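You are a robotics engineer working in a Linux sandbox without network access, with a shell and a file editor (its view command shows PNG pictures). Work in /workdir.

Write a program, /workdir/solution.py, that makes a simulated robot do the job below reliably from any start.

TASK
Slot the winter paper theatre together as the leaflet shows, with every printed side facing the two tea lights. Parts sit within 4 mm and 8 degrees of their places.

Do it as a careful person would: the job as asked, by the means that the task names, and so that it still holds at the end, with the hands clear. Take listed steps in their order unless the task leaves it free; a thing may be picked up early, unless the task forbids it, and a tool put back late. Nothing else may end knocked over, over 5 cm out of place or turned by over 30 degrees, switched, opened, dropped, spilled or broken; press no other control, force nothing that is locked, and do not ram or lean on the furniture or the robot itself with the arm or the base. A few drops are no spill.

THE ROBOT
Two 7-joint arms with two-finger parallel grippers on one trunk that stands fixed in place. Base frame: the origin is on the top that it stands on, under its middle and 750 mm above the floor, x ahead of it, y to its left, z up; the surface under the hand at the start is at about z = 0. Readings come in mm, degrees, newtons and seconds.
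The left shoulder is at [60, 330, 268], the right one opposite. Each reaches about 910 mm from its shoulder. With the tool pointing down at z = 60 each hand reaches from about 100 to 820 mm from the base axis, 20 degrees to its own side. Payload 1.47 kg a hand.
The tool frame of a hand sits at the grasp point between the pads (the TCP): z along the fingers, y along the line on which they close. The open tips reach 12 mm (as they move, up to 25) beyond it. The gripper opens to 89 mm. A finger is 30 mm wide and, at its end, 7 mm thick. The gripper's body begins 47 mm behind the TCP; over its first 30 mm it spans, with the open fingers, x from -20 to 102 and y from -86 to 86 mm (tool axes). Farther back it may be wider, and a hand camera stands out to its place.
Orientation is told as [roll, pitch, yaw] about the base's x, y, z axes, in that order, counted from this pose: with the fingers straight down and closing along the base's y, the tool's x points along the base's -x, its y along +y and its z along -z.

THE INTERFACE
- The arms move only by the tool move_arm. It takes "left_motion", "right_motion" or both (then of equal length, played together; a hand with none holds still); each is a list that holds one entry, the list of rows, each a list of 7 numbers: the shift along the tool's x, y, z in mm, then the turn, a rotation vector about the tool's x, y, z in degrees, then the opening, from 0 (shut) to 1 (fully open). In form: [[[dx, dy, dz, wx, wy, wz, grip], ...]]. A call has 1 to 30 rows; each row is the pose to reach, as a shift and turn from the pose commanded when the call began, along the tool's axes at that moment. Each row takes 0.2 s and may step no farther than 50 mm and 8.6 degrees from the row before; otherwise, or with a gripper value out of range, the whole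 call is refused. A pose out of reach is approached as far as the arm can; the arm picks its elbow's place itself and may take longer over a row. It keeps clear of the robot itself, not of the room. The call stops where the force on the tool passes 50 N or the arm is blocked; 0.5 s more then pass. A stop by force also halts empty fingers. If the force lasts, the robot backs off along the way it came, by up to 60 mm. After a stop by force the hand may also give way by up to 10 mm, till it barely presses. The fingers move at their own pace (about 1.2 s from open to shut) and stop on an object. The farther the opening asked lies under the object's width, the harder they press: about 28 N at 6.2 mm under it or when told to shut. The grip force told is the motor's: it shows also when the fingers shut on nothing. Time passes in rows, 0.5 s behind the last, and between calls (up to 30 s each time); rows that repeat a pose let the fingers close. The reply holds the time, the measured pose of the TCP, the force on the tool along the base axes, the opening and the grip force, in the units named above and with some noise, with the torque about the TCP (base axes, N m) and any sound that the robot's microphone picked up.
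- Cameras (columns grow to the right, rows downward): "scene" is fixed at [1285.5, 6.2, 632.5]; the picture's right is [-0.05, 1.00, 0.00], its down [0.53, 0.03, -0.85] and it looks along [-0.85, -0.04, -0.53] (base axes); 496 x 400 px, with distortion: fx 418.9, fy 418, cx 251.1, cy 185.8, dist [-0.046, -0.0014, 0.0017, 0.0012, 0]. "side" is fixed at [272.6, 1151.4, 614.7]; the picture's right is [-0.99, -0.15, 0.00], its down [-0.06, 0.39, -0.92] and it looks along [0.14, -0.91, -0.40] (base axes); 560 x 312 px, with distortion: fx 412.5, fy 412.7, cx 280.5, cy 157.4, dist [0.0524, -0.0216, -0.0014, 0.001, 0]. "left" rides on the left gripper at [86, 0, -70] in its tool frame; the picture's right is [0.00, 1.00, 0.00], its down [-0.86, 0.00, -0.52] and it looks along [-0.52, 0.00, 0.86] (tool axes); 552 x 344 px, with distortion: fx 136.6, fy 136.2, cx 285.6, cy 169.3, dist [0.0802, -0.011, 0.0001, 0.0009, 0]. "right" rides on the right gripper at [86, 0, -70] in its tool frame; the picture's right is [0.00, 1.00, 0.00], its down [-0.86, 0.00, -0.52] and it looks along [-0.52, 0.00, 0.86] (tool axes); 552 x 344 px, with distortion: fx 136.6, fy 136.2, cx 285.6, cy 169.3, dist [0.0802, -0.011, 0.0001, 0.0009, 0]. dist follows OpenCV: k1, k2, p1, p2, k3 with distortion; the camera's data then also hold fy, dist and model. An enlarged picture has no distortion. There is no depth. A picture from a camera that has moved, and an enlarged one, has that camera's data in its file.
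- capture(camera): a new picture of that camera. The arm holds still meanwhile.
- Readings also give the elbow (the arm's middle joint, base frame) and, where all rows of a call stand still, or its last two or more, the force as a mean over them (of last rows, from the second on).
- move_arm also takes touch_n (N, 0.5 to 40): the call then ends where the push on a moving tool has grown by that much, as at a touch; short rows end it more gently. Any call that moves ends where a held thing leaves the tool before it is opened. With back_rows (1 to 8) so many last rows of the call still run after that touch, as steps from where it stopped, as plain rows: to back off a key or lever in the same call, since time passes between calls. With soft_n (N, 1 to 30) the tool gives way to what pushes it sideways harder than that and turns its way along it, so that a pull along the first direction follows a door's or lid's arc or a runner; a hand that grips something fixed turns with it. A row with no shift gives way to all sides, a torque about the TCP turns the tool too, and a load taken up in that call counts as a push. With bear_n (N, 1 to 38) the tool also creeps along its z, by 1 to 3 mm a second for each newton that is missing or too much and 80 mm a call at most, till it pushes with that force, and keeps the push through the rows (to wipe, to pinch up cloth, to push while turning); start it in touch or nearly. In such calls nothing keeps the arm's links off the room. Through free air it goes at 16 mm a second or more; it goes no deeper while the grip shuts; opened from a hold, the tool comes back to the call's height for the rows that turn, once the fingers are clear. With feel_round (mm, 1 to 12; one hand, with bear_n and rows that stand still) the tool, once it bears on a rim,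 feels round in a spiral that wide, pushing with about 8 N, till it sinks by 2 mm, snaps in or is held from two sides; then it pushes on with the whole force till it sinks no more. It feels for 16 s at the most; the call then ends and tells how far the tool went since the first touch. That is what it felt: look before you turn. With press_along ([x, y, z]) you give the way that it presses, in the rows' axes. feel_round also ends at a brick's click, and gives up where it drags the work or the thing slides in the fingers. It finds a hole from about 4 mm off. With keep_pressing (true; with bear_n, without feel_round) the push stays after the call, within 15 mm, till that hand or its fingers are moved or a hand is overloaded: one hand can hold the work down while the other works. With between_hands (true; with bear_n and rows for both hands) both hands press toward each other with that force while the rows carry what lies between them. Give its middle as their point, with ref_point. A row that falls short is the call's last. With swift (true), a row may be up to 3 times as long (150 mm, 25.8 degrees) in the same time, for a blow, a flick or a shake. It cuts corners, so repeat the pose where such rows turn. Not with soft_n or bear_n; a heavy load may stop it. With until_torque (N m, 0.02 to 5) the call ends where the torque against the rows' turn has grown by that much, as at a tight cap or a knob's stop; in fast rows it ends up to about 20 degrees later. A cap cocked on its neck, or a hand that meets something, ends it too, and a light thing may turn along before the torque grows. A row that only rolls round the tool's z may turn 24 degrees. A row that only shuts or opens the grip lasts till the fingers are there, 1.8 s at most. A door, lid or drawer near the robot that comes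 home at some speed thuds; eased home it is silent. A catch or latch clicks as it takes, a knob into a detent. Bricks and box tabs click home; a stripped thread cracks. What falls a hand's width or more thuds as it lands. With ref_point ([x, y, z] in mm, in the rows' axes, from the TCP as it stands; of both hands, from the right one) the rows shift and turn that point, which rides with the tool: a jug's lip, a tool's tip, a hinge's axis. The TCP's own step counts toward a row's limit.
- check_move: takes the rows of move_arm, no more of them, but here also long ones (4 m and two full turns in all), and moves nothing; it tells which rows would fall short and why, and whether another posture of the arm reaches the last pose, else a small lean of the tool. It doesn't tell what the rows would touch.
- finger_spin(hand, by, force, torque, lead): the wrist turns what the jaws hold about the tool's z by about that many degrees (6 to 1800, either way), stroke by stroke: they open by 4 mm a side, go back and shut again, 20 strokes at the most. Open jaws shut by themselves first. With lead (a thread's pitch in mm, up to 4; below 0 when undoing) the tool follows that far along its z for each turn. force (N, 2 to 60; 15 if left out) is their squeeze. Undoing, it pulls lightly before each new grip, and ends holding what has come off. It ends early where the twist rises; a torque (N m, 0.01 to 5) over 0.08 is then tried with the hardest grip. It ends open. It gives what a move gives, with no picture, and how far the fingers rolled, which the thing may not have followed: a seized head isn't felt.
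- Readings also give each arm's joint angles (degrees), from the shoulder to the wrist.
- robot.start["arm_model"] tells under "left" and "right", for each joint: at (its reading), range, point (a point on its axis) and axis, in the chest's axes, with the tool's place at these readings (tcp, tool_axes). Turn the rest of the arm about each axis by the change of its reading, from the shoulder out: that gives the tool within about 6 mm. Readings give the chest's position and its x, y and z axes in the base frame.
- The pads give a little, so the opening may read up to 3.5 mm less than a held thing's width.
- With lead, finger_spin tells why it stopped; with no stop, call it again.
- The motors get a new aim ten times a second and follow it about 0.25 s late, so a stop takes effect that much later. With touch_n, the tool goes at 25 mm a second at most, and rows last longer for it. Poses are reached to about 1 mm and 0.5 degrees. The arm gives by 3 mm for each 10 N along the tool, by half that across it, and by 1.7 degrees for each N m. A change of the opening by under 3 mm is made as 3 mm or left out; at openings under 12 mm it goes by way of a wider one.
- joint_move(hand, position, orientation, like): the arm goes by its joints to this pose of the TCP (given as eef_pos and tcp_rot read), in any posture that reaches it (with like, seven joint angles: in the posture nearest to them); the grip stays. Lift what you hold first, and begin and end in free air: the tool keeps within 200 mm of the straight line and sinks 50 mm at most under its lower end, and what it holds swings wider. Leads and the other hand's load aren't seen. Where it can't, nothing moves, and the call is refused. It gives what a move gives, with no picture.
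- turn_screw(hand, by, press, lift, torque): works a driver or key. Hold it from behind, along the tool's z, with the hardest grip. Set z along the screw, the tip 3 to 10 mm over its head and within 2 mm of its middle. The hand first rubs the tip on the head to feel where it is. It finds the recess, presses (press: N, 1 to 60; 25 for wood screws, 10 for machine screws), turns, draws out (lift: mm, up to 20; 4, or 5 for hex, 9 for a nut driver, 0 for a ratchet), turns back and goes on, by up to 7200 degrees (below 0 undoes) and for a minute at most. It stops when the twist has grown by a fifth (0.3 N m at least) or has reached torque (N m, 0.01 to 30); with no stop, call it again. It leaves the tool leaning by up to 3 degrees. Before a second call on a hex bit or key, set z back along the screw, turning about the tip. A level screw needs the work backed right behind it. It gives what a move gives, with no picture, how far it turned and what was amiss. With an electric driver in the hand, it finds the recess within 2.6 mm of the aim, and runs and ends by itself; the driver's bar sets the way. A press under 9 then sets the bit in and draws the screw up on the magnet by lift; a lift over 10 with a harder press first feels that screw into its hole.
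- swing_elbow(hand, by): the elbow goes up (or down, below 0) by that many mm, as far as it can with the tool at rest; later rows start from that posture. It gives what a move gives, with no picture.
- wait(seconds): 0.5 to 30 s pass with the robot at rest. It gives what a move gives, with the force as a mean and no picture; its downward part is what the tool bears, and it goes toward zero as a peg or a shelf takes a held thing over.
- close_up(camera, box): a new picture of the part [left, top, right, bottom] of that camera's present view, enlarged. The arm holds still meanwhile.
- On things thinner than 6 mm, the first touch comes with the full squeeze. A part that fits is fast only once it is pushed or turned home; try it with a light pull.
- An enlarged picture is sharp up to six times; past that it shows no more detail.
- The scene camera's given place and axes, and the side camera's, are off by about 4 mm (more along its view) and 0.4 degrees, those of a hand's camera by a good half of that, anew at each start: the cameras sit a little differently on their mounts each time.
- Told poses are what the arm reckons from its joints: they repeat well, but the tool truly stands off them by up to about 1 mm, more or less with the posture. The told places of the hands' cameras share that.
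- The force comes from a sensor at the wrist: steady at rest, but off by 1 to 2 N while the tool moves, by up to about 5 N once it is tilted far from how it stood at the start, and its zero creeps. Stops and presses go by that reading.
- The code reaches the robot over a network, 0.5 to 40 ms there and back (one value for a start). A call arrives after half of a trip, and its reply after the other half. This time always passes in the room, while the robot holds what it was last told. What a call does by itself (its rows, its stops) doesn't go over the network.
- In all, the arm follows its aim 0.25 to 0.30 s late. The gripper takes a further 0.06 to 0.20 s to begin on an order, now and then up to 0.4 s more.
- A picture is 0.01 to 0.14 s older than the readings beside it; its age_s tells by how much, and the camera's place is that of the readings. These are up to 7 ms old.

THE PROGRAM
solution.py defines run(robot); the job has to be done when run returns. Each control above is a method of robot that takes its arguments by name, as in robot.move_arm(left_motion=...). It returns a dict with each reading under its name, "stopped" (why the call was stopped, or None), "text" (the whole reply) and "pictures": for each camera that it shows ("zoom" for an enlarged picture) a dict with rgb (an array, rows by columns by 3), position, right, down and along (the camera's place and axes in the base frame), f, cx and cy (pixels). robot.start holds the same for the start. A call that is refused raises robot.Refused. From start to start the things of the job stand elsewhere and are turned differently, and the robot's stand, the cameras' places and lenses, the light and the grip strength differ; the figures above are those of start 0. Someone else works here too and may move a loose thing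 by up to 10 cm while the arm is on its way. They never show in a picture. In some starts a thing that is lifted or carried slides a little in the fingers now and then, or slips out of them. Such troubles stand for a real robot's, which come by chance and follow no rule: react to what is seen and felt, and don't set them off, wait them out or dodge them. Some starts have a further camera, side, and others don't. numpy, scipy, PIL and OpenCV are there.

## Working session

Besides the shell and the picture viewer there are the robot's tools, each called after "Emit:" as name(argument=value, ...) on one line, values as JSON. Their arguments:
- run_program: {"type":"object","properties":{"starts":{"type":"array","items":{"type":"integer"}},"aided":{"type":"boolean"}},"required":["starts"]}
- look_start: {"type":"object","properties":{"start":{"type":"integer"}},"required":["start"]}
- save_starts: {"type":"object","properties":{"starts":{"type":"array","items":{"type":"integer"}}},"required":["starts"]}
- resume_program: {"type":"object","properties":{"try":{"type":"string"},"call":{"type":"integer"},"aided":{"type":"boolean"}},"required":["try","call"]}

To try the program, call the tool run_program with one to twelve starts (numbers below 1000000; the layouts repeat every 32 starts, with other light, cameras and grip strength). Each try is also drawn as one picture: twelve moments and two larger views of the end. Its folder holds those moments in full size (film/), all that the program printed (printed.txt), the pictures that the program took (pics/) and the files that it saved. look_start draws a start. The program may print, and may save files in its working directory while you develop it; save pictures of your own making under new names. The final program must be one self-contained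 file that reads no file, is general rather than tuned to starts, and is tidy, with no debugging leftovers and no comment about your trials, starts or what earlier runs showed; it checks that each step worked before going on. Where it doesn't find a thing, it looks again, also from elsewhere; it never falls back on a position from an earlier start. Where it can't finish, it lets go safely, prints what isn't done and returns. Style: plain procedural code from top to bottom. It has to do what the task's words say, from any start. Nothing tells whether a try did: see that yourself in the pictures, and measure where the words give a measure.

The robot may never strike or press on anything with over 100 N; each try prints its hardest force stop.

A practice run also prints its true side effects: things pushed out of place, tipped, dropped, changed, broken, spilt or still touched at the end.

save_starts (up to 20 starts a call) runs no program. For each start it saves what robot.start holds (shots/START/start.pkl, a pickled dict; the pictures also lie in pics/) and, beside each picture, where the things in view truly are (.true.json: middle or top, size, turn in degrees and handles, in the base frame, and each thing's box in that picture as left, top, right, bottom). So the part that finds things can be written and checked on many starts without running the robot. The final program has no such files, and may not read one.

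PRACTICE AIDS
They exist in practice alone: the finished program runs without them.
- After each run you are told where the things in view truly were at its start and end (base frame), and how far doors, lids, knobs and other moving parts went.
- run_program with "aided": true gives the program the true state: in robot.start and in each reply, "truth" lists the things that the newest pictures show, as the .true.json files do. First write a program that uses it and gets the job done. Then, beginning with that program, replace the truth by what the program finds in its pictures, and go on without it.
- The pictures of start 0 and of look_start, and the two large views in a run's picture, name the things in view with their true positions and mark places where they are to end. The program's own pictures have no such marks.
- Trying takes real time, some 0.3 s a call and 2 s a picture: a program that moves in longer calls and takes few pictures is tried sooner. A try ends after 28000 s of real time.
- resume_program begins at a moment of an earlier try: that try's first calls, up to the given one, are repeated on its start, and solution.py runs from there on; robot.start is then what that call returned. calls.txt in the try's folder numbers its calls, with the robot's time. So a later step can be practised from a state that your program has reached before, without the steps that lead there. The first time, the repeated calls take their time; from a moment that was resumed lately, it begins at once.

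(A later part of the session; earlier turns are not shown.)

```bash
cd /workdir; cat src/10_head.py src/20_geom.py src/22_kit.py src/23_shapes.py src/25_look.py
```

```text
"""Slots the winter paper theatre together in the order of its leaflet.

Lengths are in mm and angles in degrees. A pose is a 4 x 4 matrix in the base frame. A card's own frame has its
origin in the middle of its lower edge, x along that edge, z up and the printed side toward -y. The front of the
stage, with the tea lights, is toward -y as well.
"""
from functools import cache
from itertools import islice

import cv2
import numpy as np
from numpy.linalg import inv, norm
from scipy.ndimage import gaussian_filter
from scipy.optimize import least_squares
from scipy.spatial.transform import Rotation

HANDS = ("left", "right")


class Unfinished(Exception):
    """Why the job cannot go on."""


class Dropped(Exception):
    """The part has left the fingers."""


# ---------------------------------------------------------------- poses and pictures

def pose(x=0.0, y=0.0, z=0.0, yaw=0.0, pitch=0.0, roll=0.0):
    result = np.eye(4)
    if yaw or pitch or roll:
        result[:3, :3] = Rotation.from_euler("xyz", [roll, pitch, yaw], degrees=True).as_matrix()
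    result[:3, 3] = x, y, z
    return result


def twist(six):
    """The pose made of a shift and a rotation vector."""
    result = pose(*six[:3])
    result[:3, :3] = Rotation.from_rotvec(six[3:], degrees=True).as_matrix()
    return result


def untwist(frame):
    return np.r_[frame[:3, 3], Rotation.from_matrix(frame[:3, :3]).as_rotvec(degrees=True)]


def yaw_of(frame):
    return np.degrees(np.arctan2(-frame[0, 1], frame[1, 1]))


def at(frame, points):
    return np.asarray(points, float) @ frame[:3, :3].T + frame[:3, 3]


def grid(*axes):
    return np.stack(np.meshgrid(*axes, indexing="ij"), -1).reshape(-1, len(axes)).astype(float)


def span(reach, step):
    return np.arange(-round(reach / step), round(reach / step) + 1) * step


def ring(radius, z, count):
    angles = np.arange(count) * 2 * np.pi / count
    return np.c_[radius * np.cos(angles), radius * np.sin(angles), np.full(count, z)]


def as_view(picture):
    """A picture together with its camera's pose (x right, y down, z along the view)."""
    frame = pose(*picture["position"])
    frame[:3, :3] = Rotation.from_matrix(np.c_[picture["right"], picture["down"], picture["along"]]).as_matrix()
    return {**picture, "pose": frame, "rgb": picture["rgb"].astype(np.float32)}


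def project(view, points):
    """Pixel columns and rows of points; what lies behind the camera falls outside the picture."""
    to_camera = inv(view["pose"]).astype(np.float32)
    x, y, z = np.moveaxis(np.asarray(points, np.float32) @ to_camera[:3, :3].T + to_camera[:3, 3], -1, 0)
    ahead = z > 0.3 * np.abs(x) + 0.3 * np.abs(y)
    x, y = x / np.where(ahead, z, 1), y / np.where(ahead, z, 1)
    if view.get("dist") is not None:
        square = np.minimum(x * x + y * y, 6)
        scale = 1 + square * (float(view["dist"][0]) + square * float(view["dist"][1]))
        x, y = x * scale, y * scale
    return (np.where(ahead, float(view["f"]) * x + float(view["cx"]), np.float32(-99)),
            float(view.get("fy", view["f"])) * y + float(view["cy"]))


def sample(view, image, points):
    """The values of an image of that view where the points show; zero outside it."""
    columns, rows = (a.reshape(-1, a.shape[-1]) for a in project(view, points))
    return cv2.remap(image, columns, rows, cv2.INTER_LINEAR).reshape(points.shape[:-1] + image.shape[2:])


def in_view(view, points):
    columns, rows = project(view, points)
    height, width = view["rgb"].shape[:2]
    return (columns > 2) & (columns < width - 3) & (rows > 2) & (rows < height - 3)


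def placed(frame, shifts, points):
    """The points of a thing at `frame` after each of the shifts (x, y, yaw) in its own axes."""
    cos, sin = np.cos(np.radians(shifts[:, 2:])), np.sin(np.radians(shifts[:, 2:]))
    x, y, z = points.T
    moved = np.stack([shifts[:, :1] + cos * x - sin * y, shifts[:, 1:2] + sin * x + cos * y, z + 0 * cos], -1)
    return at(frame, moved)


def best_shifts(score, shifts, count=1):
    """The shifts that score highest, and their scores."""
    scores = np.concatenate([score(shifts[i:i + 4000]) for i in range(0, len(shifts), 4000)])
    order = np.argsort(-scores)[:count]
    return shifts[order], scores[order]


# ---------------------------------------------------------------- the kit

def card(rack, in_rack, on_stage, width, height, grip, sink=12, foot=20, jaws=(20, 0)):
    """A card: where it stands in its rack (x, y, yaw) and on the stage (x, y, z, yaw), its size, how high over its
    lower edge the finger tips take it, how deep it sinks into its place, the width of its foot, and the jaws'
    opening to come over it and to hold it."""
    return {"rack": rack, "in_rack": pose(*in_rack[:2], 5, in_rack[2]), "on_stage": pose(*on_stage), "width": width,
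            "height": height, "grip": grip, "sink": sink, "foot": foot, "jaws": jaws}


def panel(in_rack, on_stage):
    return card("panel rack", (0, in_rack, 0), (0, on_stage, 6), 150, 112, 92, foot=150)


# All parts, in the order of the leaflet.
CARDS = {
    "cottage": card("figure rack", (-35, -23.5, 0), (22, 70, 6), 42, 64, 32),
    "deer": card("figure rack", (35, -23.5, 0), (-16, 40, 6), 42, 58, 26),
    "fox": card("figure rack", (0, -78.5, 0), (26, 10, 6), 44, 48, 24),
    "snowman": card("figure rack", (65, -78.5, 0), (-40, -20, 6), 24, 57, 28),
    "night sky": panel(80, 85),
    "hill": panel(-40, 55),
    "forest": panel(40, 25),
    "icicles": panel(-80, -5),
    "curtain": panel(0, -35),
    "first comb": card("panel rack", (154, 0, 90), (-64, 25, 102, 90), 140, 30, 18.5, 16, 140),
    "second comb": card("panel rack", (118, 0, 90), (64, 25, 102, 90), 140, 30, 18.5, 16, 140),
    "moon crest": card("figure rack", (0, 78.5, 0), (0, 85, 120), 146, 48, 11, foot=146),
    "star crest": card("figure rack", (0, 31.5, 0), (0, -35, 120), 146, 45, 13, foot=146),
    "sleigh": card("figure rack", (-65, -78.5, 0), (0, -70, 6), 42, 35, 18.5, jaws=(52, 35)),
}
LIGHTS = {name: {"on_stage": pose(x, -70, 12), "height": 35, "grip": 7, "sink": 6, "jaws": (52, 31.5)}
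          for name, x in (("first tea light", -62), ("second tea light", 62))}
PARTS = {**CARDS, **LIGHTS}
PANELS = ("night sky", "hill", "forest", "icicles", "curtain")
COMBS = ("first comb", "second comb")


def polygon(*numbers):
    return np.reshape(numbers, (-1, 2)).astype(float)


def mirrored(*numbers):
    """The corners of a symmetric outline, from those of its right half."""
    return np.r_[polygon(*numbers), polygon(*numbers)[::-1] * [-1, 1]]


TAB = (-10, 12, -10, 2, -8.5, 0, 8.5, 0, 10, 2, 10, 12)
CREST_FOOT = (60, 0, 62.3, 3, 62.3, 6, 65.7, 6, 65.7, 3, 68, 0, 73, 0, 73, 14)
PANEL = mirrored(73.5, 0, 75, 2, 75, 112, 68.5, 112, 65.7, 109, 65.7, 104, 62.3, 104, 62.3, 109, 59.5, 112)
COMB = mirrored(1.7, 8, 1.7, 3, 4, 0, 26, 0, 28.3, 3, 28.3, 8, 31.7, 8, 31.7, 3, 34, 0, 56, 0, 58.3, 3, 58.3, 8, 61.7, 8,
                61.7, 3, 64, 0, 70, 0, 70, 30, 64, 30, 61.7, 27, 61.7, 24, 58.3, 24, 58.3, 27, 56, 30)

# Each card's outline as corners (x, z), anticlockwise from the front, and then its window, clockwise.
SHAPES = {
    "cottage": [polygon(*TAB, 17, 12, 17, 42, 21, 42, 13, 51, 13, 62, 7, 62, 7, 57.5, 0, 64, -21, 42, -17, 42, -17, 12)],
    "deer": [polygon(*TAB, 15, 12, 15, 15, 13, 15, 14, 33, 17, 39, -4, 38, -7, 47, -2, 57, -6, 57, -10, 51.5, -13, 58,
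                     -17, 57, -13.5, 48, -21, 44, -20, 41, -13, 41, -11, 15, -15, 15, -15, 12),
             polygon(-7, 15, -6, 27, 7, 27, 9, 15)],
    "fox": [polygon(*TAB, 13, 12, 20, 20, 20, 33, 14, 28, 10, 20.5, 6, 30, 1, 36, 2, 48, -3, 43, -8, 43, -13, 48,
                    -13, 38, -9, 32, -12, 12)],
    "snowman": [mirrored(*TAB[6:], 12, 12, 12, 15, 8, 15, 10.5, 18, 12, 24, 10.5, 30, 5.5, 36, 8, 41, 5.5, 47, 9, 47,
                         9, 49.5, 5, 49.5, 5, 57)],
    "night sky": [PANEL],
    "hill": [PANEL, polygon(-62, 98, 62, 98, 62, 47, 40, 29, 9, 27, -15, 37, -40, 53, -62, 61)],
    "forest": [PANEL, polygon(-62, 98, 62, 98, 62, 67, 56, 82, 47, 60, 51, 60, 43.5, 42, 48, 42, 40.5, 25, -38, 25,
                              -46, 44, -41, 44, -49.5, 65, -45.5, 65, -55, 90, -62, 72)],
    "icicles": [PANEL, polygon(-62, 98, -43, 98, -38, 82, -33, 98, -29, 98, -24, 88, -19, 98, -13, 98, -8, 86, -3, 98,
                               9, 98, 14, 90, 19, 98, 25, 98, 30, 84, 35, 98, 62, 98, 62, 34, 48, 28, 24, 22, -22, 22.5,
                               -62, 33)],
    "curtain": [PANEL, mirrored(55, 20.5, 59, 48, 55, 70, 42, 88, 22, 95, 1, 97)[::-1]],
    "first comb": [COMB],
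    "second comb": [COMB],
    "moon crest": [np.r_[np.roll(mirrored(*CREST_FOOT), 8, 0), polygon(
        42, 14, 47, 21, 48, 28, 47, 35, 43, 41, 37, 45, 29, 46.5, 34, 40, 35.5, 33, 31, 23.5, 26, 20.5, 20, 19.5, 13, 21,
        18, 14, 10, 14, 8, 18, 2, 21, -6, 22, -16, 20.5, -24, 24.5, -34, 26, -44, 25, -52, 20.5, -54.5, 14)]],
    "star crest": [mirrored(*CREST_FOOT, 48, 14, 22, 22, 9, 22, 8.5, 25, 16, 33, 5, 35, 0.1, 45)],
    "sleigh": [polygon(*TAB, 17, 12, 22, 18, 21, 30, 16, 30, 12, 24, -6, 24, -11, 34, -20, 35, -16, 18, -19, 12)],
}

# Rectangles that together cover a crest more closely than one does: from x, to x, height.
BLOCKS = {"moon crest": ((-73, 73, 14), (-55, 10, 26), (13, 48, 47)), "star crest": ((-73, 73, 14), (-45, 45, 22), (-16, 16, 45))}

# Where a card that lies flat can be pinched edge to edge: the middle of the pads (x, z), the angle of the line on
# which they close, and the width between them.
AT_TAB = (0, -4.5, 0, 20)
AT_BARS = [(x, z, 0, 13) for x in (-68.5, 68.5) for z in (80, 66, 52)]
AT_TOP = [(x, 105, 90, 14) for x in (-30, 0, 30)]
PINCHES = {
    "cottage": [AT_TAB, (0, 24, 0, 34), (0, 32, 90, 64)],
    "deer": [AT_TAB, (0, 6, 0, 30), (-4, 29, 90, 58)],
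    "fox": [AT_TAB, (3.5, 28, 0, 33), (-4, 24, 90, 48)],
    "snowman": [AT_TAB, (0, 19, 0, 24), (0, 28.5, 90, 57)],
    "night sky": [(side * x, z, -side * angle, 12) for side in (-1, 1) for x, z, angle in ((75.6, 120.1, 20), (78.1, 119.7, 30))],
    "hill": AT_BARS[:1] + AT_BARS[3:5] + AT_TOP + [(24, 14.4, 90, 28.8)],
    "forest": AT_TOP + [(x, 12.5, 90, 25) for x in (-16, 18)],
    "icicles": AT_BARS + [(0, 11.2, 90, 22.4)],
    "curtain": [(x, 48, 0, 18.6) for x in (-65.7, 65.7)] + [(0, 103.7, 90, 16.6)] + [(x, 10.2, 90, 20.5) for x in (-34, 0, 34)],
    **dict.fromkeys(COMBS, [(x, 15, 90, 30) for x in (-60, -45, -15, 15, 45, 60)]),
    "moon crest": [(-72, 7, 90, 14), (67, 7, 90, 14), (-34, 13, 90, 26), (-4, 11, 90, 22)],
    "star crest": [(x, 7, 90, 14) for x in (-65, 65)] + [(x, 11, 90, 22) for x in (-33, 33)] + [(0, 22.5, 90, 45)],
    "sleigh": [AT_TAB, (1, 25, 10, 40), (-6, 17.5, 90, 35)],
}

LEAFLET_LEAN = pose(z=4, roll=-30)

# The wooden plates of the racks, in which the cards stand: middle (x, y) and half sizes.
PLATES = {"figure rack": [(0, 0, 85, 95)], "panel rack": [(0, 0, 83, 100), (136, 0, 30, 80)]}
# The trays that carry them: middle (x, y) and half sizes.
TRAYS = {"figure rack": (20, -44, 135, 155), "panel rack": (42, 18, 135, 155)}

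# Colours as log(red / green), log(blue / green) and log(green), each less that of the table top: mean and spread.
COLOURS = {
    "white": ((0.0, 0.01, 0.1), (0.035, 0.045, 0.22)),
    "blue": ((-0.1, 0.13, -0.05), (0.045, 0.06, 0.25)),
    "lilac": ((0.01, 0.12, 0.0), (0.035, 0.045, 0.2)),
    "wood": ((0.13, -0.26, -0.12), (0.06, 0.11, 0.25)),
    "flame": ((0.05, -0.27, 0.0), (0.04, 0.1, 0.2)),
    "navy": ((-0.2, 0.55, -1.3), (0.2, 0.25, 0.6)),
}

# Where each thing shows a colour, in its own frame: (colour, weight, points). A weight below 0 forbids the colour.
MARKS = {
    "stage": [
        ("blue", 0.6, grid(span(84, 28), span(90, 30), [18])),
        ("blue", -0.6, np.r_[grid([-116, 116], span(90, 30), [0]), grid(span(90, 30), [-121, 121], [0])])],
    "figure rack": [
        ("wood", 0.5, grid(span(76, 38), [-87, -50, 5, 55, 88], [13])),
        ("lilac", 0.3, np.r_[grid([-100, 100, 130], span(90, 45), [5]), grid(span(90, 45), [-110, -175], [5])]),
        ("white", 0.2, np.r_[grid([-135, 165], span(90, 45) - 40, [0]), grid(span(90, 45), [-212, 128], [0])])],
    "panel rack": [
        ("wood", 0.4, np.r_[grid([-79, 79], [-94, -60, -20, 20, 60, 94], [13]), grid([136], span(70, 20), [13])]),
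        ("lilac", 0.4, np.r_[grid(span(110, 37) + 45, [-118, 122, 155], [5]), grid([95], span(90, 45), [5])]),
        ("white", 0.2, np.r_[grid([-108, 198], span(120, 40) + 20, [0]), grid(span(90, 45) + 45, [-150, 190], [0])])],
    "leaflet": [
        ("white", 0.7, at(LEAFLET_LEAN, np.r_[grid(span(200, 100), [0], [28, 50, 115, 140, 200, 235]),
                                              grid([-150, -50, 50, 150], [0], [5, 172]),
                                              grid([100, 150, 195], [0], [290])])),
        ("white", -0.7, at(LEAFLET_LEAN, grid([-162, -138, -62, -38, 38, 62, 138, 162], [0],
                                              [35, 55, 120, 140, 207, 225])))],
    "tea light": [("flame", 0.5, ring(1.5, 25, 4)), ("white", 1.0, ring(12, 19, 12))],
}
NIGHT_SKY_MARK = ("navy", 0.25, grid(span(60, 20), [80], [92, 108]))

# The tones in which each thing shows, lit or in shade: mean, and the spreads of the colour and of the brightness.
WHITE, DARK = (0, 0.04, 0.05, 0.025, 0.22), (0.02, 0.11, -1.4, 0.05, 0.45)
PAINTS = {
    "table": [(0, 0, 0, 0.015, 0.07), (0.005, -0.01, -0.25, 0.02, 0.25)],
    "stage": [(-0.09, 0.15, -0.17, 0.02, 0.2), DARK],
    "tray": [(0.02, 0.145, -0.17, 0.02, 0.2)],
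    "wood": [(0.14, -0.24, -0.2, 0.045, 0.22), (0.2, -0.3, -1.0, 0.1, 0.5)],
    "paper": [(0, 0, 0.1, 0.02, 0.15), WHITE, (0, 0, -0.7, 0.3, 0.6)],
    "robot": [WHITE, (0, 0.04, -1.3, 0.08, 0.7)],
    "cottage": [(0.1, -0.56, -0.15, 0.08, 0.3), WHITE],
    "deer": [(0.42, -0.35, -0.8, 0.07, 0.3)],
    "fox": [(0.5, -0.6, -0.5, 0.09, 0.3)],
    "snowman": [WHITE, DARK],
    "night sky": [(-0.16, 0.53, -1.3, 0.1, 0.35)],
    "hill": [(-0.19, 0.17, -0.15, 0.035, 0.3)],
    "forest": [(-0.43, -0.28, -0.6, 0.09, 0.4)],
    "icicles": [WHITE],
    "curtain": [(0.83, 0, -1.05, 0.12, 0.35)],
    "moon crest": [(0.01, 0.05, -0.2, 0.022, 0.28), (0.02, -0.12, 0.05, 0.04, 0.22)],
    "star crest": [(0.16, -0.66, -0.2, 0.08, 0.3)],
    "sleigh": [(-0.75, 0.04, -0.45, 0.17, 0.3)],
    **dict.fromkeys(COMBS, [DARK]),
    **dict.fromkeys(LIGHTS, [(0, 0, 0.1, 0.02, 0.18)]),
}

# Where the outline hardly tells the front from the back, the print does: its spots (x, z), whether they are brighter
# (1) or darker (-1) than the card, and a step (x, z) that leads from a spot to plain card on either side.
PRINTS = {
    "cottage": (grid([-6.5], [16, 22, 28]), -1, (7, 0)),
    "snowman": (grid([-2, 0, 2], [34.3]), -1, (0, 3.5)),
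    "night sky": (polygon(4.4, 57.7, 57, 62.7, 43.3, 55.7, 14.9, 81.6, 33.5, 47.5, -3, 55, -25.8, 74.8), 1, (0, 4.5)),
    "forest": (grid([-54, 54], [31.5, 49.5, 67.5]), 1, (0, 4)),
    "curtain": (grid(span(60, 30), [15.3, 100.5]), 1, (0, 3)),
    "star crest": (grid([-48, -36, -24, -12, 12, 24, 36, 48], [8.8]), -1, (0, 4)),
}
```

```bash
cd /workdir; cat src/30_find.py src/32_fit.py src/40_arm.py src/50_move.py
```

```text
# ---------------------------------------------------------------- finding things roughly, by colour

def tones_of(view):
    """Each pixel's log(red / green), log(blue / green) and log(green)."""
    logs = np.log(cv2.GaussianBlur(view["rgb"], (0, 0), 0.7) + 3)
    return np.dstack([logs[..., 0] - logs[..., 1], logs[..., 2] - logs[..., 1], logs[..., 1]])


def commonest(tones):
    """The commonest of the brighter tones."""
    tones = tones[tones[:, 2] >= np.percentile(tones[:, 2], 90) - 0.4]
    tried = tones[::len(tones) // 400 + 1]
    return tried[(norm((tried[:, None] - tones[None]) / [0.025, 0.025, 0.15], axis=2) < 1).sum(1).argmax()]


def colour_maps(view):
    """For each named colour, how well each pixel matches it, with the table top taken as white."""
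    tones, top = tones_of(view), grid(np.arange(50, 750, 15), np.arange(-650, 650, 15), [0])
    tones -= commonest(sample(view, tones, top[None])[0][in_view(view, top)])
    return {name: np.exp(-0.5 * (((tones - mean) / spread) ** 2).sum(2)).astype(np.float32)
            for name, (mean, spread) in COLOURS.items()}


def find_by_colour(view, marks, around, reach, taken=(), apart=260, step=16, yaws=range(0, 360, 10)):
    """The pose near `around` at which a thing's coloured marks fit the view best, and how well (0 to 1)."""
    maps = colour_maps(view)

    def score(shifts):
        shares = [sample(view, maps[colour], placed(around, shifts, points)).mean(1) for colour, _, points in marks]
        return np.prod([(share if mark[1] > 0 else 1 - share) ** abs(mark[1]) for share, mark in zip(shares, marks)], 0)

    shifts = grid(span(reach, step), span(reach, step), yaws)
    for other in taken:
        shifts = shifts[norm(shifts[:, :2] - (inv(around) @ other)[:2, 3], axis=1) > apart]
    shifts, _ = best_shifts(score, shifts, 30)
    for size, count in ((step / 2, 10), (step / 4, 5), (step / 8, 1)):
        nearby = grid(span(2, 1), span(2, 1), span(1, 0.5) * (len(yaws) > 1)) * size
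        shifts, scores = best_shifts(score, np.unique((shifts[:, None] + nearby).reshape(-1, 3), axis=0), count)
    return around @ pose(*shifts[0, :2], 0, shifts[0, 2]), scores[0]


# ---------------------------------------------------------------- measuring things exactly, by their edges

BRIGHTER, WARMER = np.ones(3) / 3, np.array([1.0, 0, -1])


def outline(corners, tint, spacing=3.0, face=(0, 0, 1)):
    """Samples along a line of corners, each with its point, its normal (to the right, seen from `face`), its
    direction, and the tint: the weights of red, green and blue that step up by 1 or more along that normal."""
    samples = []
    for start, end in zip(np.array(corners[:-1], float), np.array(corners[1:], float)):
        along, count = (end - start) / norm(end - start), max(1, round(norm(end - start) / spacing))
        samples += [(start + (end - start) * (i + 0.5) / count, np.cross(along, face), along, tint)
                    for i in range(count)]
    return np.array(samples)


def rectangle(x, y, z, half_x, half_y, tint, spacing=3.0):
    corners = [(x + i * half_x, y + j * half_y, z) for i, j in ((-1, -1), (1, -1), (1, 1), (-1, 1), (-1, -1))]
    return outline(corners, tint, spacing)


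def plate_edges(eye, x, y, top, bottom, half_x, half_y, tint):
    """A plate's silhouette from `eye`: the upper edge of the far sides and the lower edge of the near ones."""
    samples = rectangle(x, y, top, half_x, half_y, tint)
    samples[((eye - samples[:, 0]) * samples[:, 1]).sum(1) > 0, 0, 2] = bottom
    return samples


def hidden(eye, points, boxes):
    """Which of the points lie behind one of the boxes."""
    boxes = np.asarray(boxes)
    start = np.einsum("bi,bij->bj", eye - boxes[:, :3, 3], boxes[:, :3, :3])
    way = np.einsum("ni,bij->nbj", points - eye, boxes[:, :3, :3]) + 1e-9
    ends = np.array([(side * (boxes[:, 3, :3] + 1.5) - start) / way for side in (-1, 1)])
    enter, leave = ends.min(0).max(2), ends.max(0).min(2)
    return ((enter < leave) & (enter > 0) & (enter < 1)).any(1)


def edge_score(view, frame, edges, shifts, width):
    """For each shift of the thing, the mean evidence for its edges, from -1 to 1."""
    inner, outer = (sample(view, view["rgb"], placed(frame, shifts, edges[:, 0] + side * width * edges[:, 1]))
                    for side in (-1, 1))
    return np.clip(((outer - inner) * edges[:, 3]).sum(2) / 2, -1, 1).mean(1)


def edge_offsets(view, frame, edges, reach):
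    """How far along its normal each edge shows from its place, and whether it shows at all."""
    steps = span(reach + 0.75, 0.15)
    profile = sum(sample(view, view["rgb"], at(frame, (edges[:, 0] + i * edges[:, 2])[:, None]
                                                + steps[:, None] * edges[:, None, 1])) for i in (-0.8, 0, 0.8))
    profile = cv2.GaussianBlur((profile * edges[:, None, 3]).sum(2) / 3, (5, 1), 1.2)
    rise = profile[:, 8:] - profile[:, :-8]
    peak, rows = rise[:, 1:-1].argmax(1) + 1, np.arange(len(edges))
    before, top, after = (rise[rows, peak + i] for i in (-1, 0, 1))
    offsets = steps[peak + 4] + 0.15 * np.clip((before - after) / (2 * (before - 2 * top + after) - 1e-9), -1, 1)
    return offsets, (top > 0.5) & (top >= np.maximum(before, after))


def offset_slopes(view, frame, edges, moved):
    """How the edges' offsets grow with a twist of the frame `moved`, were the edges to go with it."""
    points, normals, alongs = at(frame, edges[:, 0]), edges[:, 1] @ frame[:3, :3].T, edges[:, 2] @ frame[:3, :3].T
    planes = np.cross(alongs, points - view["pose"][:3, 3])
    planes /= (planes * normals).sum(1, keepdims=True)
    return np.c_[planes @ moved[:3, :3], np.radians(np.cross(points - moved[:3, 3], planes) @ moved[:3, :3])]


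def solve_robustly(slopes, offsets, expected, spreads, scale):
    """The change that explains most of the offsets, held toward `expected` where they tell little."""
    change = np.zeros(slopes.shape[1])
    for wide in (4, 2, 1, 1, 1):
        weights = 1 / (1 + ((offsets - slopes @ change) / (wide * scale)) ** 2) ** 2
        change = np.linalg.solve(slopes.T * weights @ slopes + np.diag(1 / np.square(spreads)),
                                 slopes.T * weights @ offsets + expected / np.square(spreads))
    return change


def search_edges(view, frame, edges, reach, turn, step=2.0):
    """The pose within `reach` and `turn` of the frame at which the edges show best, and their score."""
    shifts = grid(span(reach, step), span(reach, step), span(turn, 1.2))
    shifts, _ = best_shifts(lambda rows: edge_score(view, frame, edges[::2], rows, 0.85 * step), shifts, 5)
    nearby = grid(span(2, 1) * 0.375 * step, span(2, 1) * 0.375 * step, span(0.8, 0.4) * (turn > 0))
    shifts, scores = best_shifts(lambda rows: edge_score(view, frame, edges, rows, step / 2),
                                 (shifts[:, None] + nearby).reshape(-1, 3))
    return frame @ pose(*shifts[0, :2], 0, shifts[0, 2]), scores[0]


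def fit_edges(view, frame, edges, spreads, height=None):
    """Refines a pose so that the edges fit, as far as the spreads allow; a thing that stands is held to `height`."""
    for reach in (1.8, 1.2, 0.9):
        offsets, seen = edge_offsets(view, frame, edges, reach)
        expected = [0, 0, 0 if height is None else height - frame[2, 3], 0, 0, 0]
        slopes = offset_slopes(view, frame, edges, frame)
        frame = frame @ twist(solve_robustly(slopes[seen], offsets[seen], expected, spreads, 0.4))
    return frame


def borne_out(view, frame, edges):
    """The share of the edges that show at their places, across x or across y, whichever is less."""
    offsets, seen = edge_offsets(view, frame, edges, 0.9)
    weights = edges[:, 1, :2] ** 2
    return (weights[seen & (np.abs(offsets) < 0.7)].sum(0) / (weights.sum(0) + 3)).min()


# ---------------------------------------------------------------- the arm and what it may touch

DOWN = np.diag([-1.0, 1.0, -1.0, 1.0])
# The shifts and turns that shut jaws leave open: they centre a part between them and turn it flat to their pads.
ALONG_PADS = np.array([1, 0, 1, 0, 1, 0])


def forward(arm, joints):
    """For rows of joint angles: the tool's poses, and a point on each joint's axis and its direction."""
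    turn, shift = np.tile(np.eye(3), (len(joints), 1, 1)), np.tile(arm["chest"], (len(joints), 1))
    points, axes = [], []
    for i, change in enumerate((joints - arm["at"]).T):
        points.append(turn @ arm["point"][i] + shift)
        axes.append(turn @ arm["axis"][i])
        step = Rotation.from_rotvec(axes[i] * change[:, None], degrees=True).as_matrix()
        turn, shift = step @ turn, (step @ (shift - points[i])[..., None])[..., 0] + points[i]
    tools = np.tile(np.eye(4), (len(joints), 1, 1))
    tools[:, :3, :3], tools[:, :3, 3] = turn @ arm["tool_axes"].T, turn @ arm["tcp"] + shift
    return tools, np.stack(points, 1), np.stack(axes, 1)


def solve_joints(arm, tools):
    """Elbow-up joint angles for the tool poses, and the room that each leaves to the arm's limits in degrees."""
    tools = np.asarray(tools)
    side = -np.sign(arm["point"][0, 1])
    bearing = np.degrees(np.arctan2(*(tools[:, :2, 3] - arm["point"][0, :2]).T[::-1]))
    yaws = np.array([yaw_of(tool) for tool in tools])
    joints = np.tile([0.0, 10, -arm["swivel"], 90, 0, 80, 0], (len(tools), 1))
    joints[:, 0], joints[:, 6] = side * bearing + arm["swivel"], -side * ((yaws - bearing) % 360 - 180)
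    free = [0, 1, 3, 4, 5, 6]
    for _ in range(18):
        now, points, axes = forward(arm, joints)
        turn = Rotation.from_matrix(tools[:, :3, :3] @ now[:, :3, :3].transpose(0, 2, 1)).as_rotvec()
        miss = np.c_[tools[:, :3, 3] - now[:, :3, 3], 200 * turn]
        slopes = np.dstack([np.cross(axes, now[:, None, :3, 3] - points), 200 * axes])[:, free]
        step = np.linalg.solve(slopes @ slopes.transpose(0, 2, 1) + 200 * np.eye(6), slopes @ miss[..., None])
        joints[:, free] += np.degrees(np.clip(step[..., 0], -0.3, 0.3))
    joints[:, 6] = (joints[:, 6] + 180) % 360 - 180
    room = np.minimum(joints - arm["range"][:, 0], arm["range"][:, 1] - joints).min(1)
    room = np.minimum(room, np.minimum(joints[:, 3] - 28, joints[:, 5] - 10))
    return joints, np.where(norm(miss, axis=1) < 1, room, -norm(miss, axis=1))


def box(frame, x, y, z):
    """A box that spans these ranges of the frame: its pose, with its half sizes in the last row."""
    result = frame @ pose(sum(x) / 2, sum(y) / 2, sum(z) / 2)
    result[3, :3] = [abs(end - start) / 2 for start, end in (x, y, z)]
    return result


def top_of(each):
    return each[2, 3] + np.abs(each[2, :3]) @ each[3, :3]


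def distances_to(boxes, points):
    """How far each of the points lies outside each of the boxes."""
    boxes = np.asarray(boxes)
    inside = np.einsum("...bi,bij->...bj", points[..., None, :] - boxes[:, :3, 3], boxes[:, :3, :3])
    return norm(np.maximum(np.abs(inside) - boxes[:, 3, :3], 0), axis=-1)


def tip_reach(width):
    """How far the finger tips stand beyond the TCP at this opening."""
    return np.sqrt(55 ** 2 - (width / 2 - 8.6) ** 2) - 30


def hand_boxes(tool, width):
    tip, half = tip_reach(width), width / 2
    boxes = [box(tool, (-20, 20), (-max(52, half + 42), max(52, half + 42)), (-50, tip - 58)),
             box(tool, (-38, 38), (-52, 52), (-150, -47)),
             box(tool, (-58, 0), (-25, 25), (-122, -78)),
             box(tool, (0, 102), (-24, 24), (-92, -53))]
    for side in (-1, 1):
        for thick, back, front in ((7, 12, 0), (12, 34, 12), (18, 60, 34)):
            boxes.append(box(tool, (-15.5, 15.5), (side * half, side * (half + thick)), (tip - back, tip - front)))
    return boxes


def box_gap(ones, others):
    """The least gap between two sets of boxes, along the axes that part them; negative where they overlap."""
    a, b = np.asarray(ones)[:, None], np.asarray(others)[None]
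    a_axes, b_axes = np.broadcast_arrays(a[..., :3, :3].swapaxes(2, 3), b[..., :3, :3].swapaxes(2, 3))
    crossed = np.cross(a_axes[:, :, :, None], b_axes[:, :, None]).reshape(*a_axes.shape[:2], 9, 3)
    axes = np.concatenate([a_axes, b_axes, crossed / (norm(crossed, axis=3, keepdims=True) + 1e-9)], 2)
    gaps = (np.abs(axes @ (a - b)[..., :3, 3:])[..., 0] - (np.abs(axes @ a[..., :3, :3]) * a[..., 3:, :3]).sum(3)
            - (np.abs(axes @ b[..., :3, :3]) * b[..., 3:, :3]).sum(3))
    return np.where(norm(axes, axis=3) > 0.9, gaps, -np.inf).max(2).min()


def arm_links(arm, joints):
    """For rows of joint angles, the arm's links as rods with round ends: start, end and radius."""
    tools, points, axes = forward(arm, joints)
    upward = (points[:, 2] - points[:, 1]) / norm(arm["point"][2] - arm["point"][1])
    housing = points[:, 1] - np.sign(arm["point"][0, 1]) * 88 * axes[:, 1]
    bend = points[:, 4] + axes[:, 4] * ((points[:, 3] - points[:, 4]) * axes[:, 4]).sum(1)[:, None]
    wrist = tools[:, :3, 3] - 247 * tools[:, :3, 2]
    return [(points[:, 1], points[:, 2], 58), (points[:, 2], points[:, 3], 70), (points[:, 3], bend, 60),
            (bend, points[:, 4], 58), (points[:, 4], wrist, 62), (wrist, wrist + 110 * tools[:, :3, 2], 52)] + [
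        (start - 18 * upward, start + 140 * upward, 31)
        for start in (housing + ahead * np.cross(axes[:, 1], upward) for ahead in (-25, 25))]


def arm_gaps(arm, joints, boxes):
    """For rows of joint angles, the least gap between the arm's links and the boxes."""
    return np.min([distances_to(boxes, np.linspace(start, end, 16)).min((0, 2)) - radius
                   for start, end, radius in arm_links(arm, joints)], 0)


# ---------------------------------------------------------------- what is known of the table, and moving over it

# Filled by run(): the robot and its last reading, the arms and cameras, the opening asked of each hand, the pose of
# each loose thing, and for each part what it stands on or which hand holds it, with its pose there. A part that lies
# about stands on itself, and one that has to be looked for is "nowhere".
state = {}


def call(control, **arguments):
    reply = getattr(state["robot"], control)(**arguments)
    if "left the tool" in str(reply.get("stopped")):
        reply = {**state["robot"].wait(seconds=0.5), "stopped": reply["stopped"]}
    if "left_eef_pos" in reply:
        state["reading"] = reply
    if any(support in HANDS and not holds(support) for support, _ in state["parts"].values()):
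        raise Dropped
    return reply


def other(hand):
    return HANDS[hand == "left"]


def tool_pose(hand):
    roll, pitch, yaw = state["reading"][hand + "_tcp_rot"]
    return pose(*state["reading"][hand + "_eef_pos"], yaw, pitch, roll) @ DOWN


def grip_width(hand):
    return state["reading"][hand + "_grip_width"]


def holds(hand):
    return grip_width(hand) > state["openings"][hand] + 1.3


def raised(frame, by):
    return pose(z=by) @ frame


def part_boxes(name, frame):
    if name in LIGHTS:
        return [box(frame @ pose(yaw=yaw), (-17.2, 17.2), (-7.5, 7.5), (0, 17)) for yaw in (0, 45, 90, 135)] + [
            box(frame, (-4, 4), (-4, 4), (17, 35))]
    whole = (-CARDS[name]["width"] / 2, CARDS[name]["width"] / 2, CARDS[name]["height"])
    return [box(frame, (left, right), (-1.5, 1.5), (0, top)) for left, right, top in BLOCKS.get(name, [whole])]


def part_pose(name):
    support, local = state["parts"][name]
    return (tool_pose(support) if support in HANDS else state["poses"][support]) @ local


def middle_of(name):
    return at(part_pose(name), [0, 0, PARTS[name]["height"] / 2])


def set_loose(name, frame):
    state["poses"][name], state["parts"][name] = frame, (name, np.eye(4))


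def note_lost(name):
    state["parts"][name] = ("nowhere", part_pose(name))


def fixed_boxes():
    """The leaflet and the pole between the arms."""
    return [box(state["poses"]["leaflet"] @ LEAFLET_LEAN, (-212, 212), (-2, 3), (0, 300)),
            box(np.eye(4), (-45, 45), (-45, 45), (0, 700))]


def standing_boxes(without=None):
    """The parts that stand on the table, in a rack or on the stage."""
    return [each for name, (support, _) in state["parts"].items() if name != without and support not in HANDS
            for each in part_boxes(name, part_pose(name))]


def grounds():
    """The table, the stage, and the racks' plates, trays and trays' rims: each as its colour and its box."""
    poses = state["poses"]
    found = [("table", box(np.eye(4), (-999, 1999), (-1999, 1999), (-99, 0))),
             ("stage", box(poses["stage"], (-95, 95), (-100, 100), (0, 18)))]
    for rack, (x, y, half_x, half_y) in TRAYS.items():
        tray = poses[rack] @ pose(x, y)
        found.append(("tray", box(tray, (-half_x, half_x), (-half_y, half_y), (0, 5))))
        for side in (-1, 1):
            found.append(("tray", box(tray, (side * half_x, side * (half_x - 4)), (-half_y, half_y), (0, 11))))
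            found.append(("tray", box(tray, (-half_x, half_x), (side * half_y, side * (half_y - 4)), (0, 11))))
        found += [("wood", box(poses[rack] @ pose(x, y), (-half_x, half_x), (-half_y, half_y), (0, 13)))
                  for x, y, half_x, half_y in PLATES[rack]]
    return found


def low_boxes():
    return [each for _, each in grounds()]


def ground_under(point):
    """The height of the table, tray, plate or stage under the point."""
    boxes = low_boxes()
    return max(top_of(each) for each in boxes if not distances_to([each], np.r_[point[:2], top_of(each) - 1])[0])


def held_boxes(hand, tool):
    return [each for name, (support, local) in state["parts"].items() if support == hand
            for each in part_boxes(name, tool @ local)]


def comfort(hand, tools, width, rise=0, own=(), name=None):
    """For each tool pose, the least clearance on the way straight down to it from `rise` higher; below 0 where it
    is out of reach or touches something. Only the fingers may be close to the boxes `own` of the part in hand."""
    arm, heights = state["arms"][hand], np.linspace(0, rise, 3 if rise else 1)
    joints, room = solve_joints(arm, [raised(tool, height) for tool in tools for height in heights])
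    scores = np.minimum(2 * room, arm_gaps(arm, joints, fixed_boxes())).reshape(len(tools), -1).min(1)
    fixed, loose, widths = fixed_boxes(), standing_boxes(name) + low_boxes(), np.broadcast_to(width, len(tools))
    for i in np.flatnonzero(scores > -5):
        scores[i] = min(scores[i], 2 * arm_gaps(arm, joints[i * len(heights)][None], loose)[0])
        for height in heights:
            boxes = hand_boxes(raised(tools[i], height), widths[i])
            finger_gap = box_gap(boxes[4:], loose)
            scores[i] = min(scores[i], box_gap(boxes, fixed) - 5, 4 * box_gap(boxes[:4], loose + list(own)),
                            99 if finger_gap > 0.8 else finger_gap - 10)
    return scores


def route_clearance(hand, route):
    """The least clearance of arm, hand and load while the joints go straight from posture to posture."""
    arm = state["arms"][hand]
    joints = np.concatenate([np.linspace(start, end, 2 + int(np.abs(end - start).max() / 5))
                             for start, end in zip(route[:-1], route[1:])])
    resting = tool_pose(other(hand))
    boxes = (fixed_boxes() + standing_boxes() + low_boxes() + hand_boxes(resting, grip_width(other(hand)))
             + held_boxes(other(hand), resting))
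    return min(arm_gaps(arm, joints, boxes).min(),
               *(box_gap(hand_boxes(tool, grip_width(hand)) + held_boxes(hand, tool), boxes)
                 for tool in forward(arm, joints)[0]))


def joint_move(hand, joints, tool):
    call("joint_move", hand=hand, position=tool[:3, 3].tolist(), like=joints.tolist(),
         orientation=Rotation.from_matrix((tool @ DOWN)[:3, :3]).as_euler("xyz", degrees=True).tolist())


def travel(hand, target):
    """Takes the hand through free air to the target, as high as it takes to keep clear; tells if it got there."""
    arm = state["arms"][hand]
    goal = solve_joints(arm, [target])[0][0]
    for _ in range(3):
        start = np.array(state["reading"][hand + "_joint angles"], float)
        wanted = min(20, route_clearance(hand, [start, start]) - 3, route_clearance(hand, [goal, goal]) - 3)
        routes = [[start, goal]] if abs(goal[0] - start[0]) < 50 else []
        for over in np.outer((0, 8, 16, 28, 42), (0, -1, 0, 0, 0, 1, 0)):
            routes.append([start, (start + goal) / 2 + over, goal])
            routes.append([start, start + over, (start + goal) / 2 + over, goal + over, goal])
        for route in routes:
            if route_clearance(hand, route) < wanted:
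                continue
            try:
                for joints in route[1:-1]:
                    joint_move(hand, joints, forward(arm, joints[None])[0][0])
                joint_move(hand, goal, target)
            except state["robot"].Refused as refusal:
                print("   refused", refusal)  # debug
                if np.abs(state["reading"][hand + "_joint angles"] - start).max() < 2:
                    continue
            break
        call("wait", seconds=0.8)
        if norm(untwist(inv(tool_pose(hand)) @ target)) < 6:
            return True
    return False


def grip_of(hand):
    """The opening asked of the hand, from 0 to 1."""
    return float(np.clip((state["openings"][hand] + 1.6) / 92.8, 0, 1)) if state["openings"][hand] else 0.0


def glide(hand, target, step=25, **options):
    """Moves the tool straight to the target, `step` mm a row; tells why it stopped short, if it did."""
    while True:
        way = untwist(inv(tool_pose(hand)) @ target)
        count = int(np.ceil(max(norm(way[:3]) / step, norm(way[3:]) / 5, 1)))
        rows = [[*(way * min(i / count, 1)).tolist(), grip_of(hand)] for i in range(1, min(count + 1, 29) + 1)]
        stopped = call("move_arm", **{hand + "_motion": [rows]}, **options)["stopped"]
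        if stopped or count <= 29:
            return stopped


def set_grip(hand, width, back=0):
    """Opens or shuts the fingers to that width, while the tool draws back by so much."""
    state["openings"][hand] = width
    call("move_arm", **{hand + "_motion": [[[0, 0, -float(back), 0, 0, 0, grip_of(hand)]] * 3]})


def lift(hand, by):
    """Raises the tool, slowly at first."""
    top = raised(tool_pose(hand), by)
    glide(hand, raised(tool_pose(hand), min(by, 16)), 4)
    glide(hand, top)


def park(hand):
    side = np.sign(state["arms"][hand]["point"][0, 1])
    target = pose(330, 540 * side, 390, 180) @ DOWN
    return norm(tool_pose(hand)[:3, 3] - target[:3, 3]) < 20 or travel(hand, target)


def bring(hand, target):
    """Gets the other hand out of the way, then this one to the target."""
    return park(other(hand)) and travel(hand, target)
```

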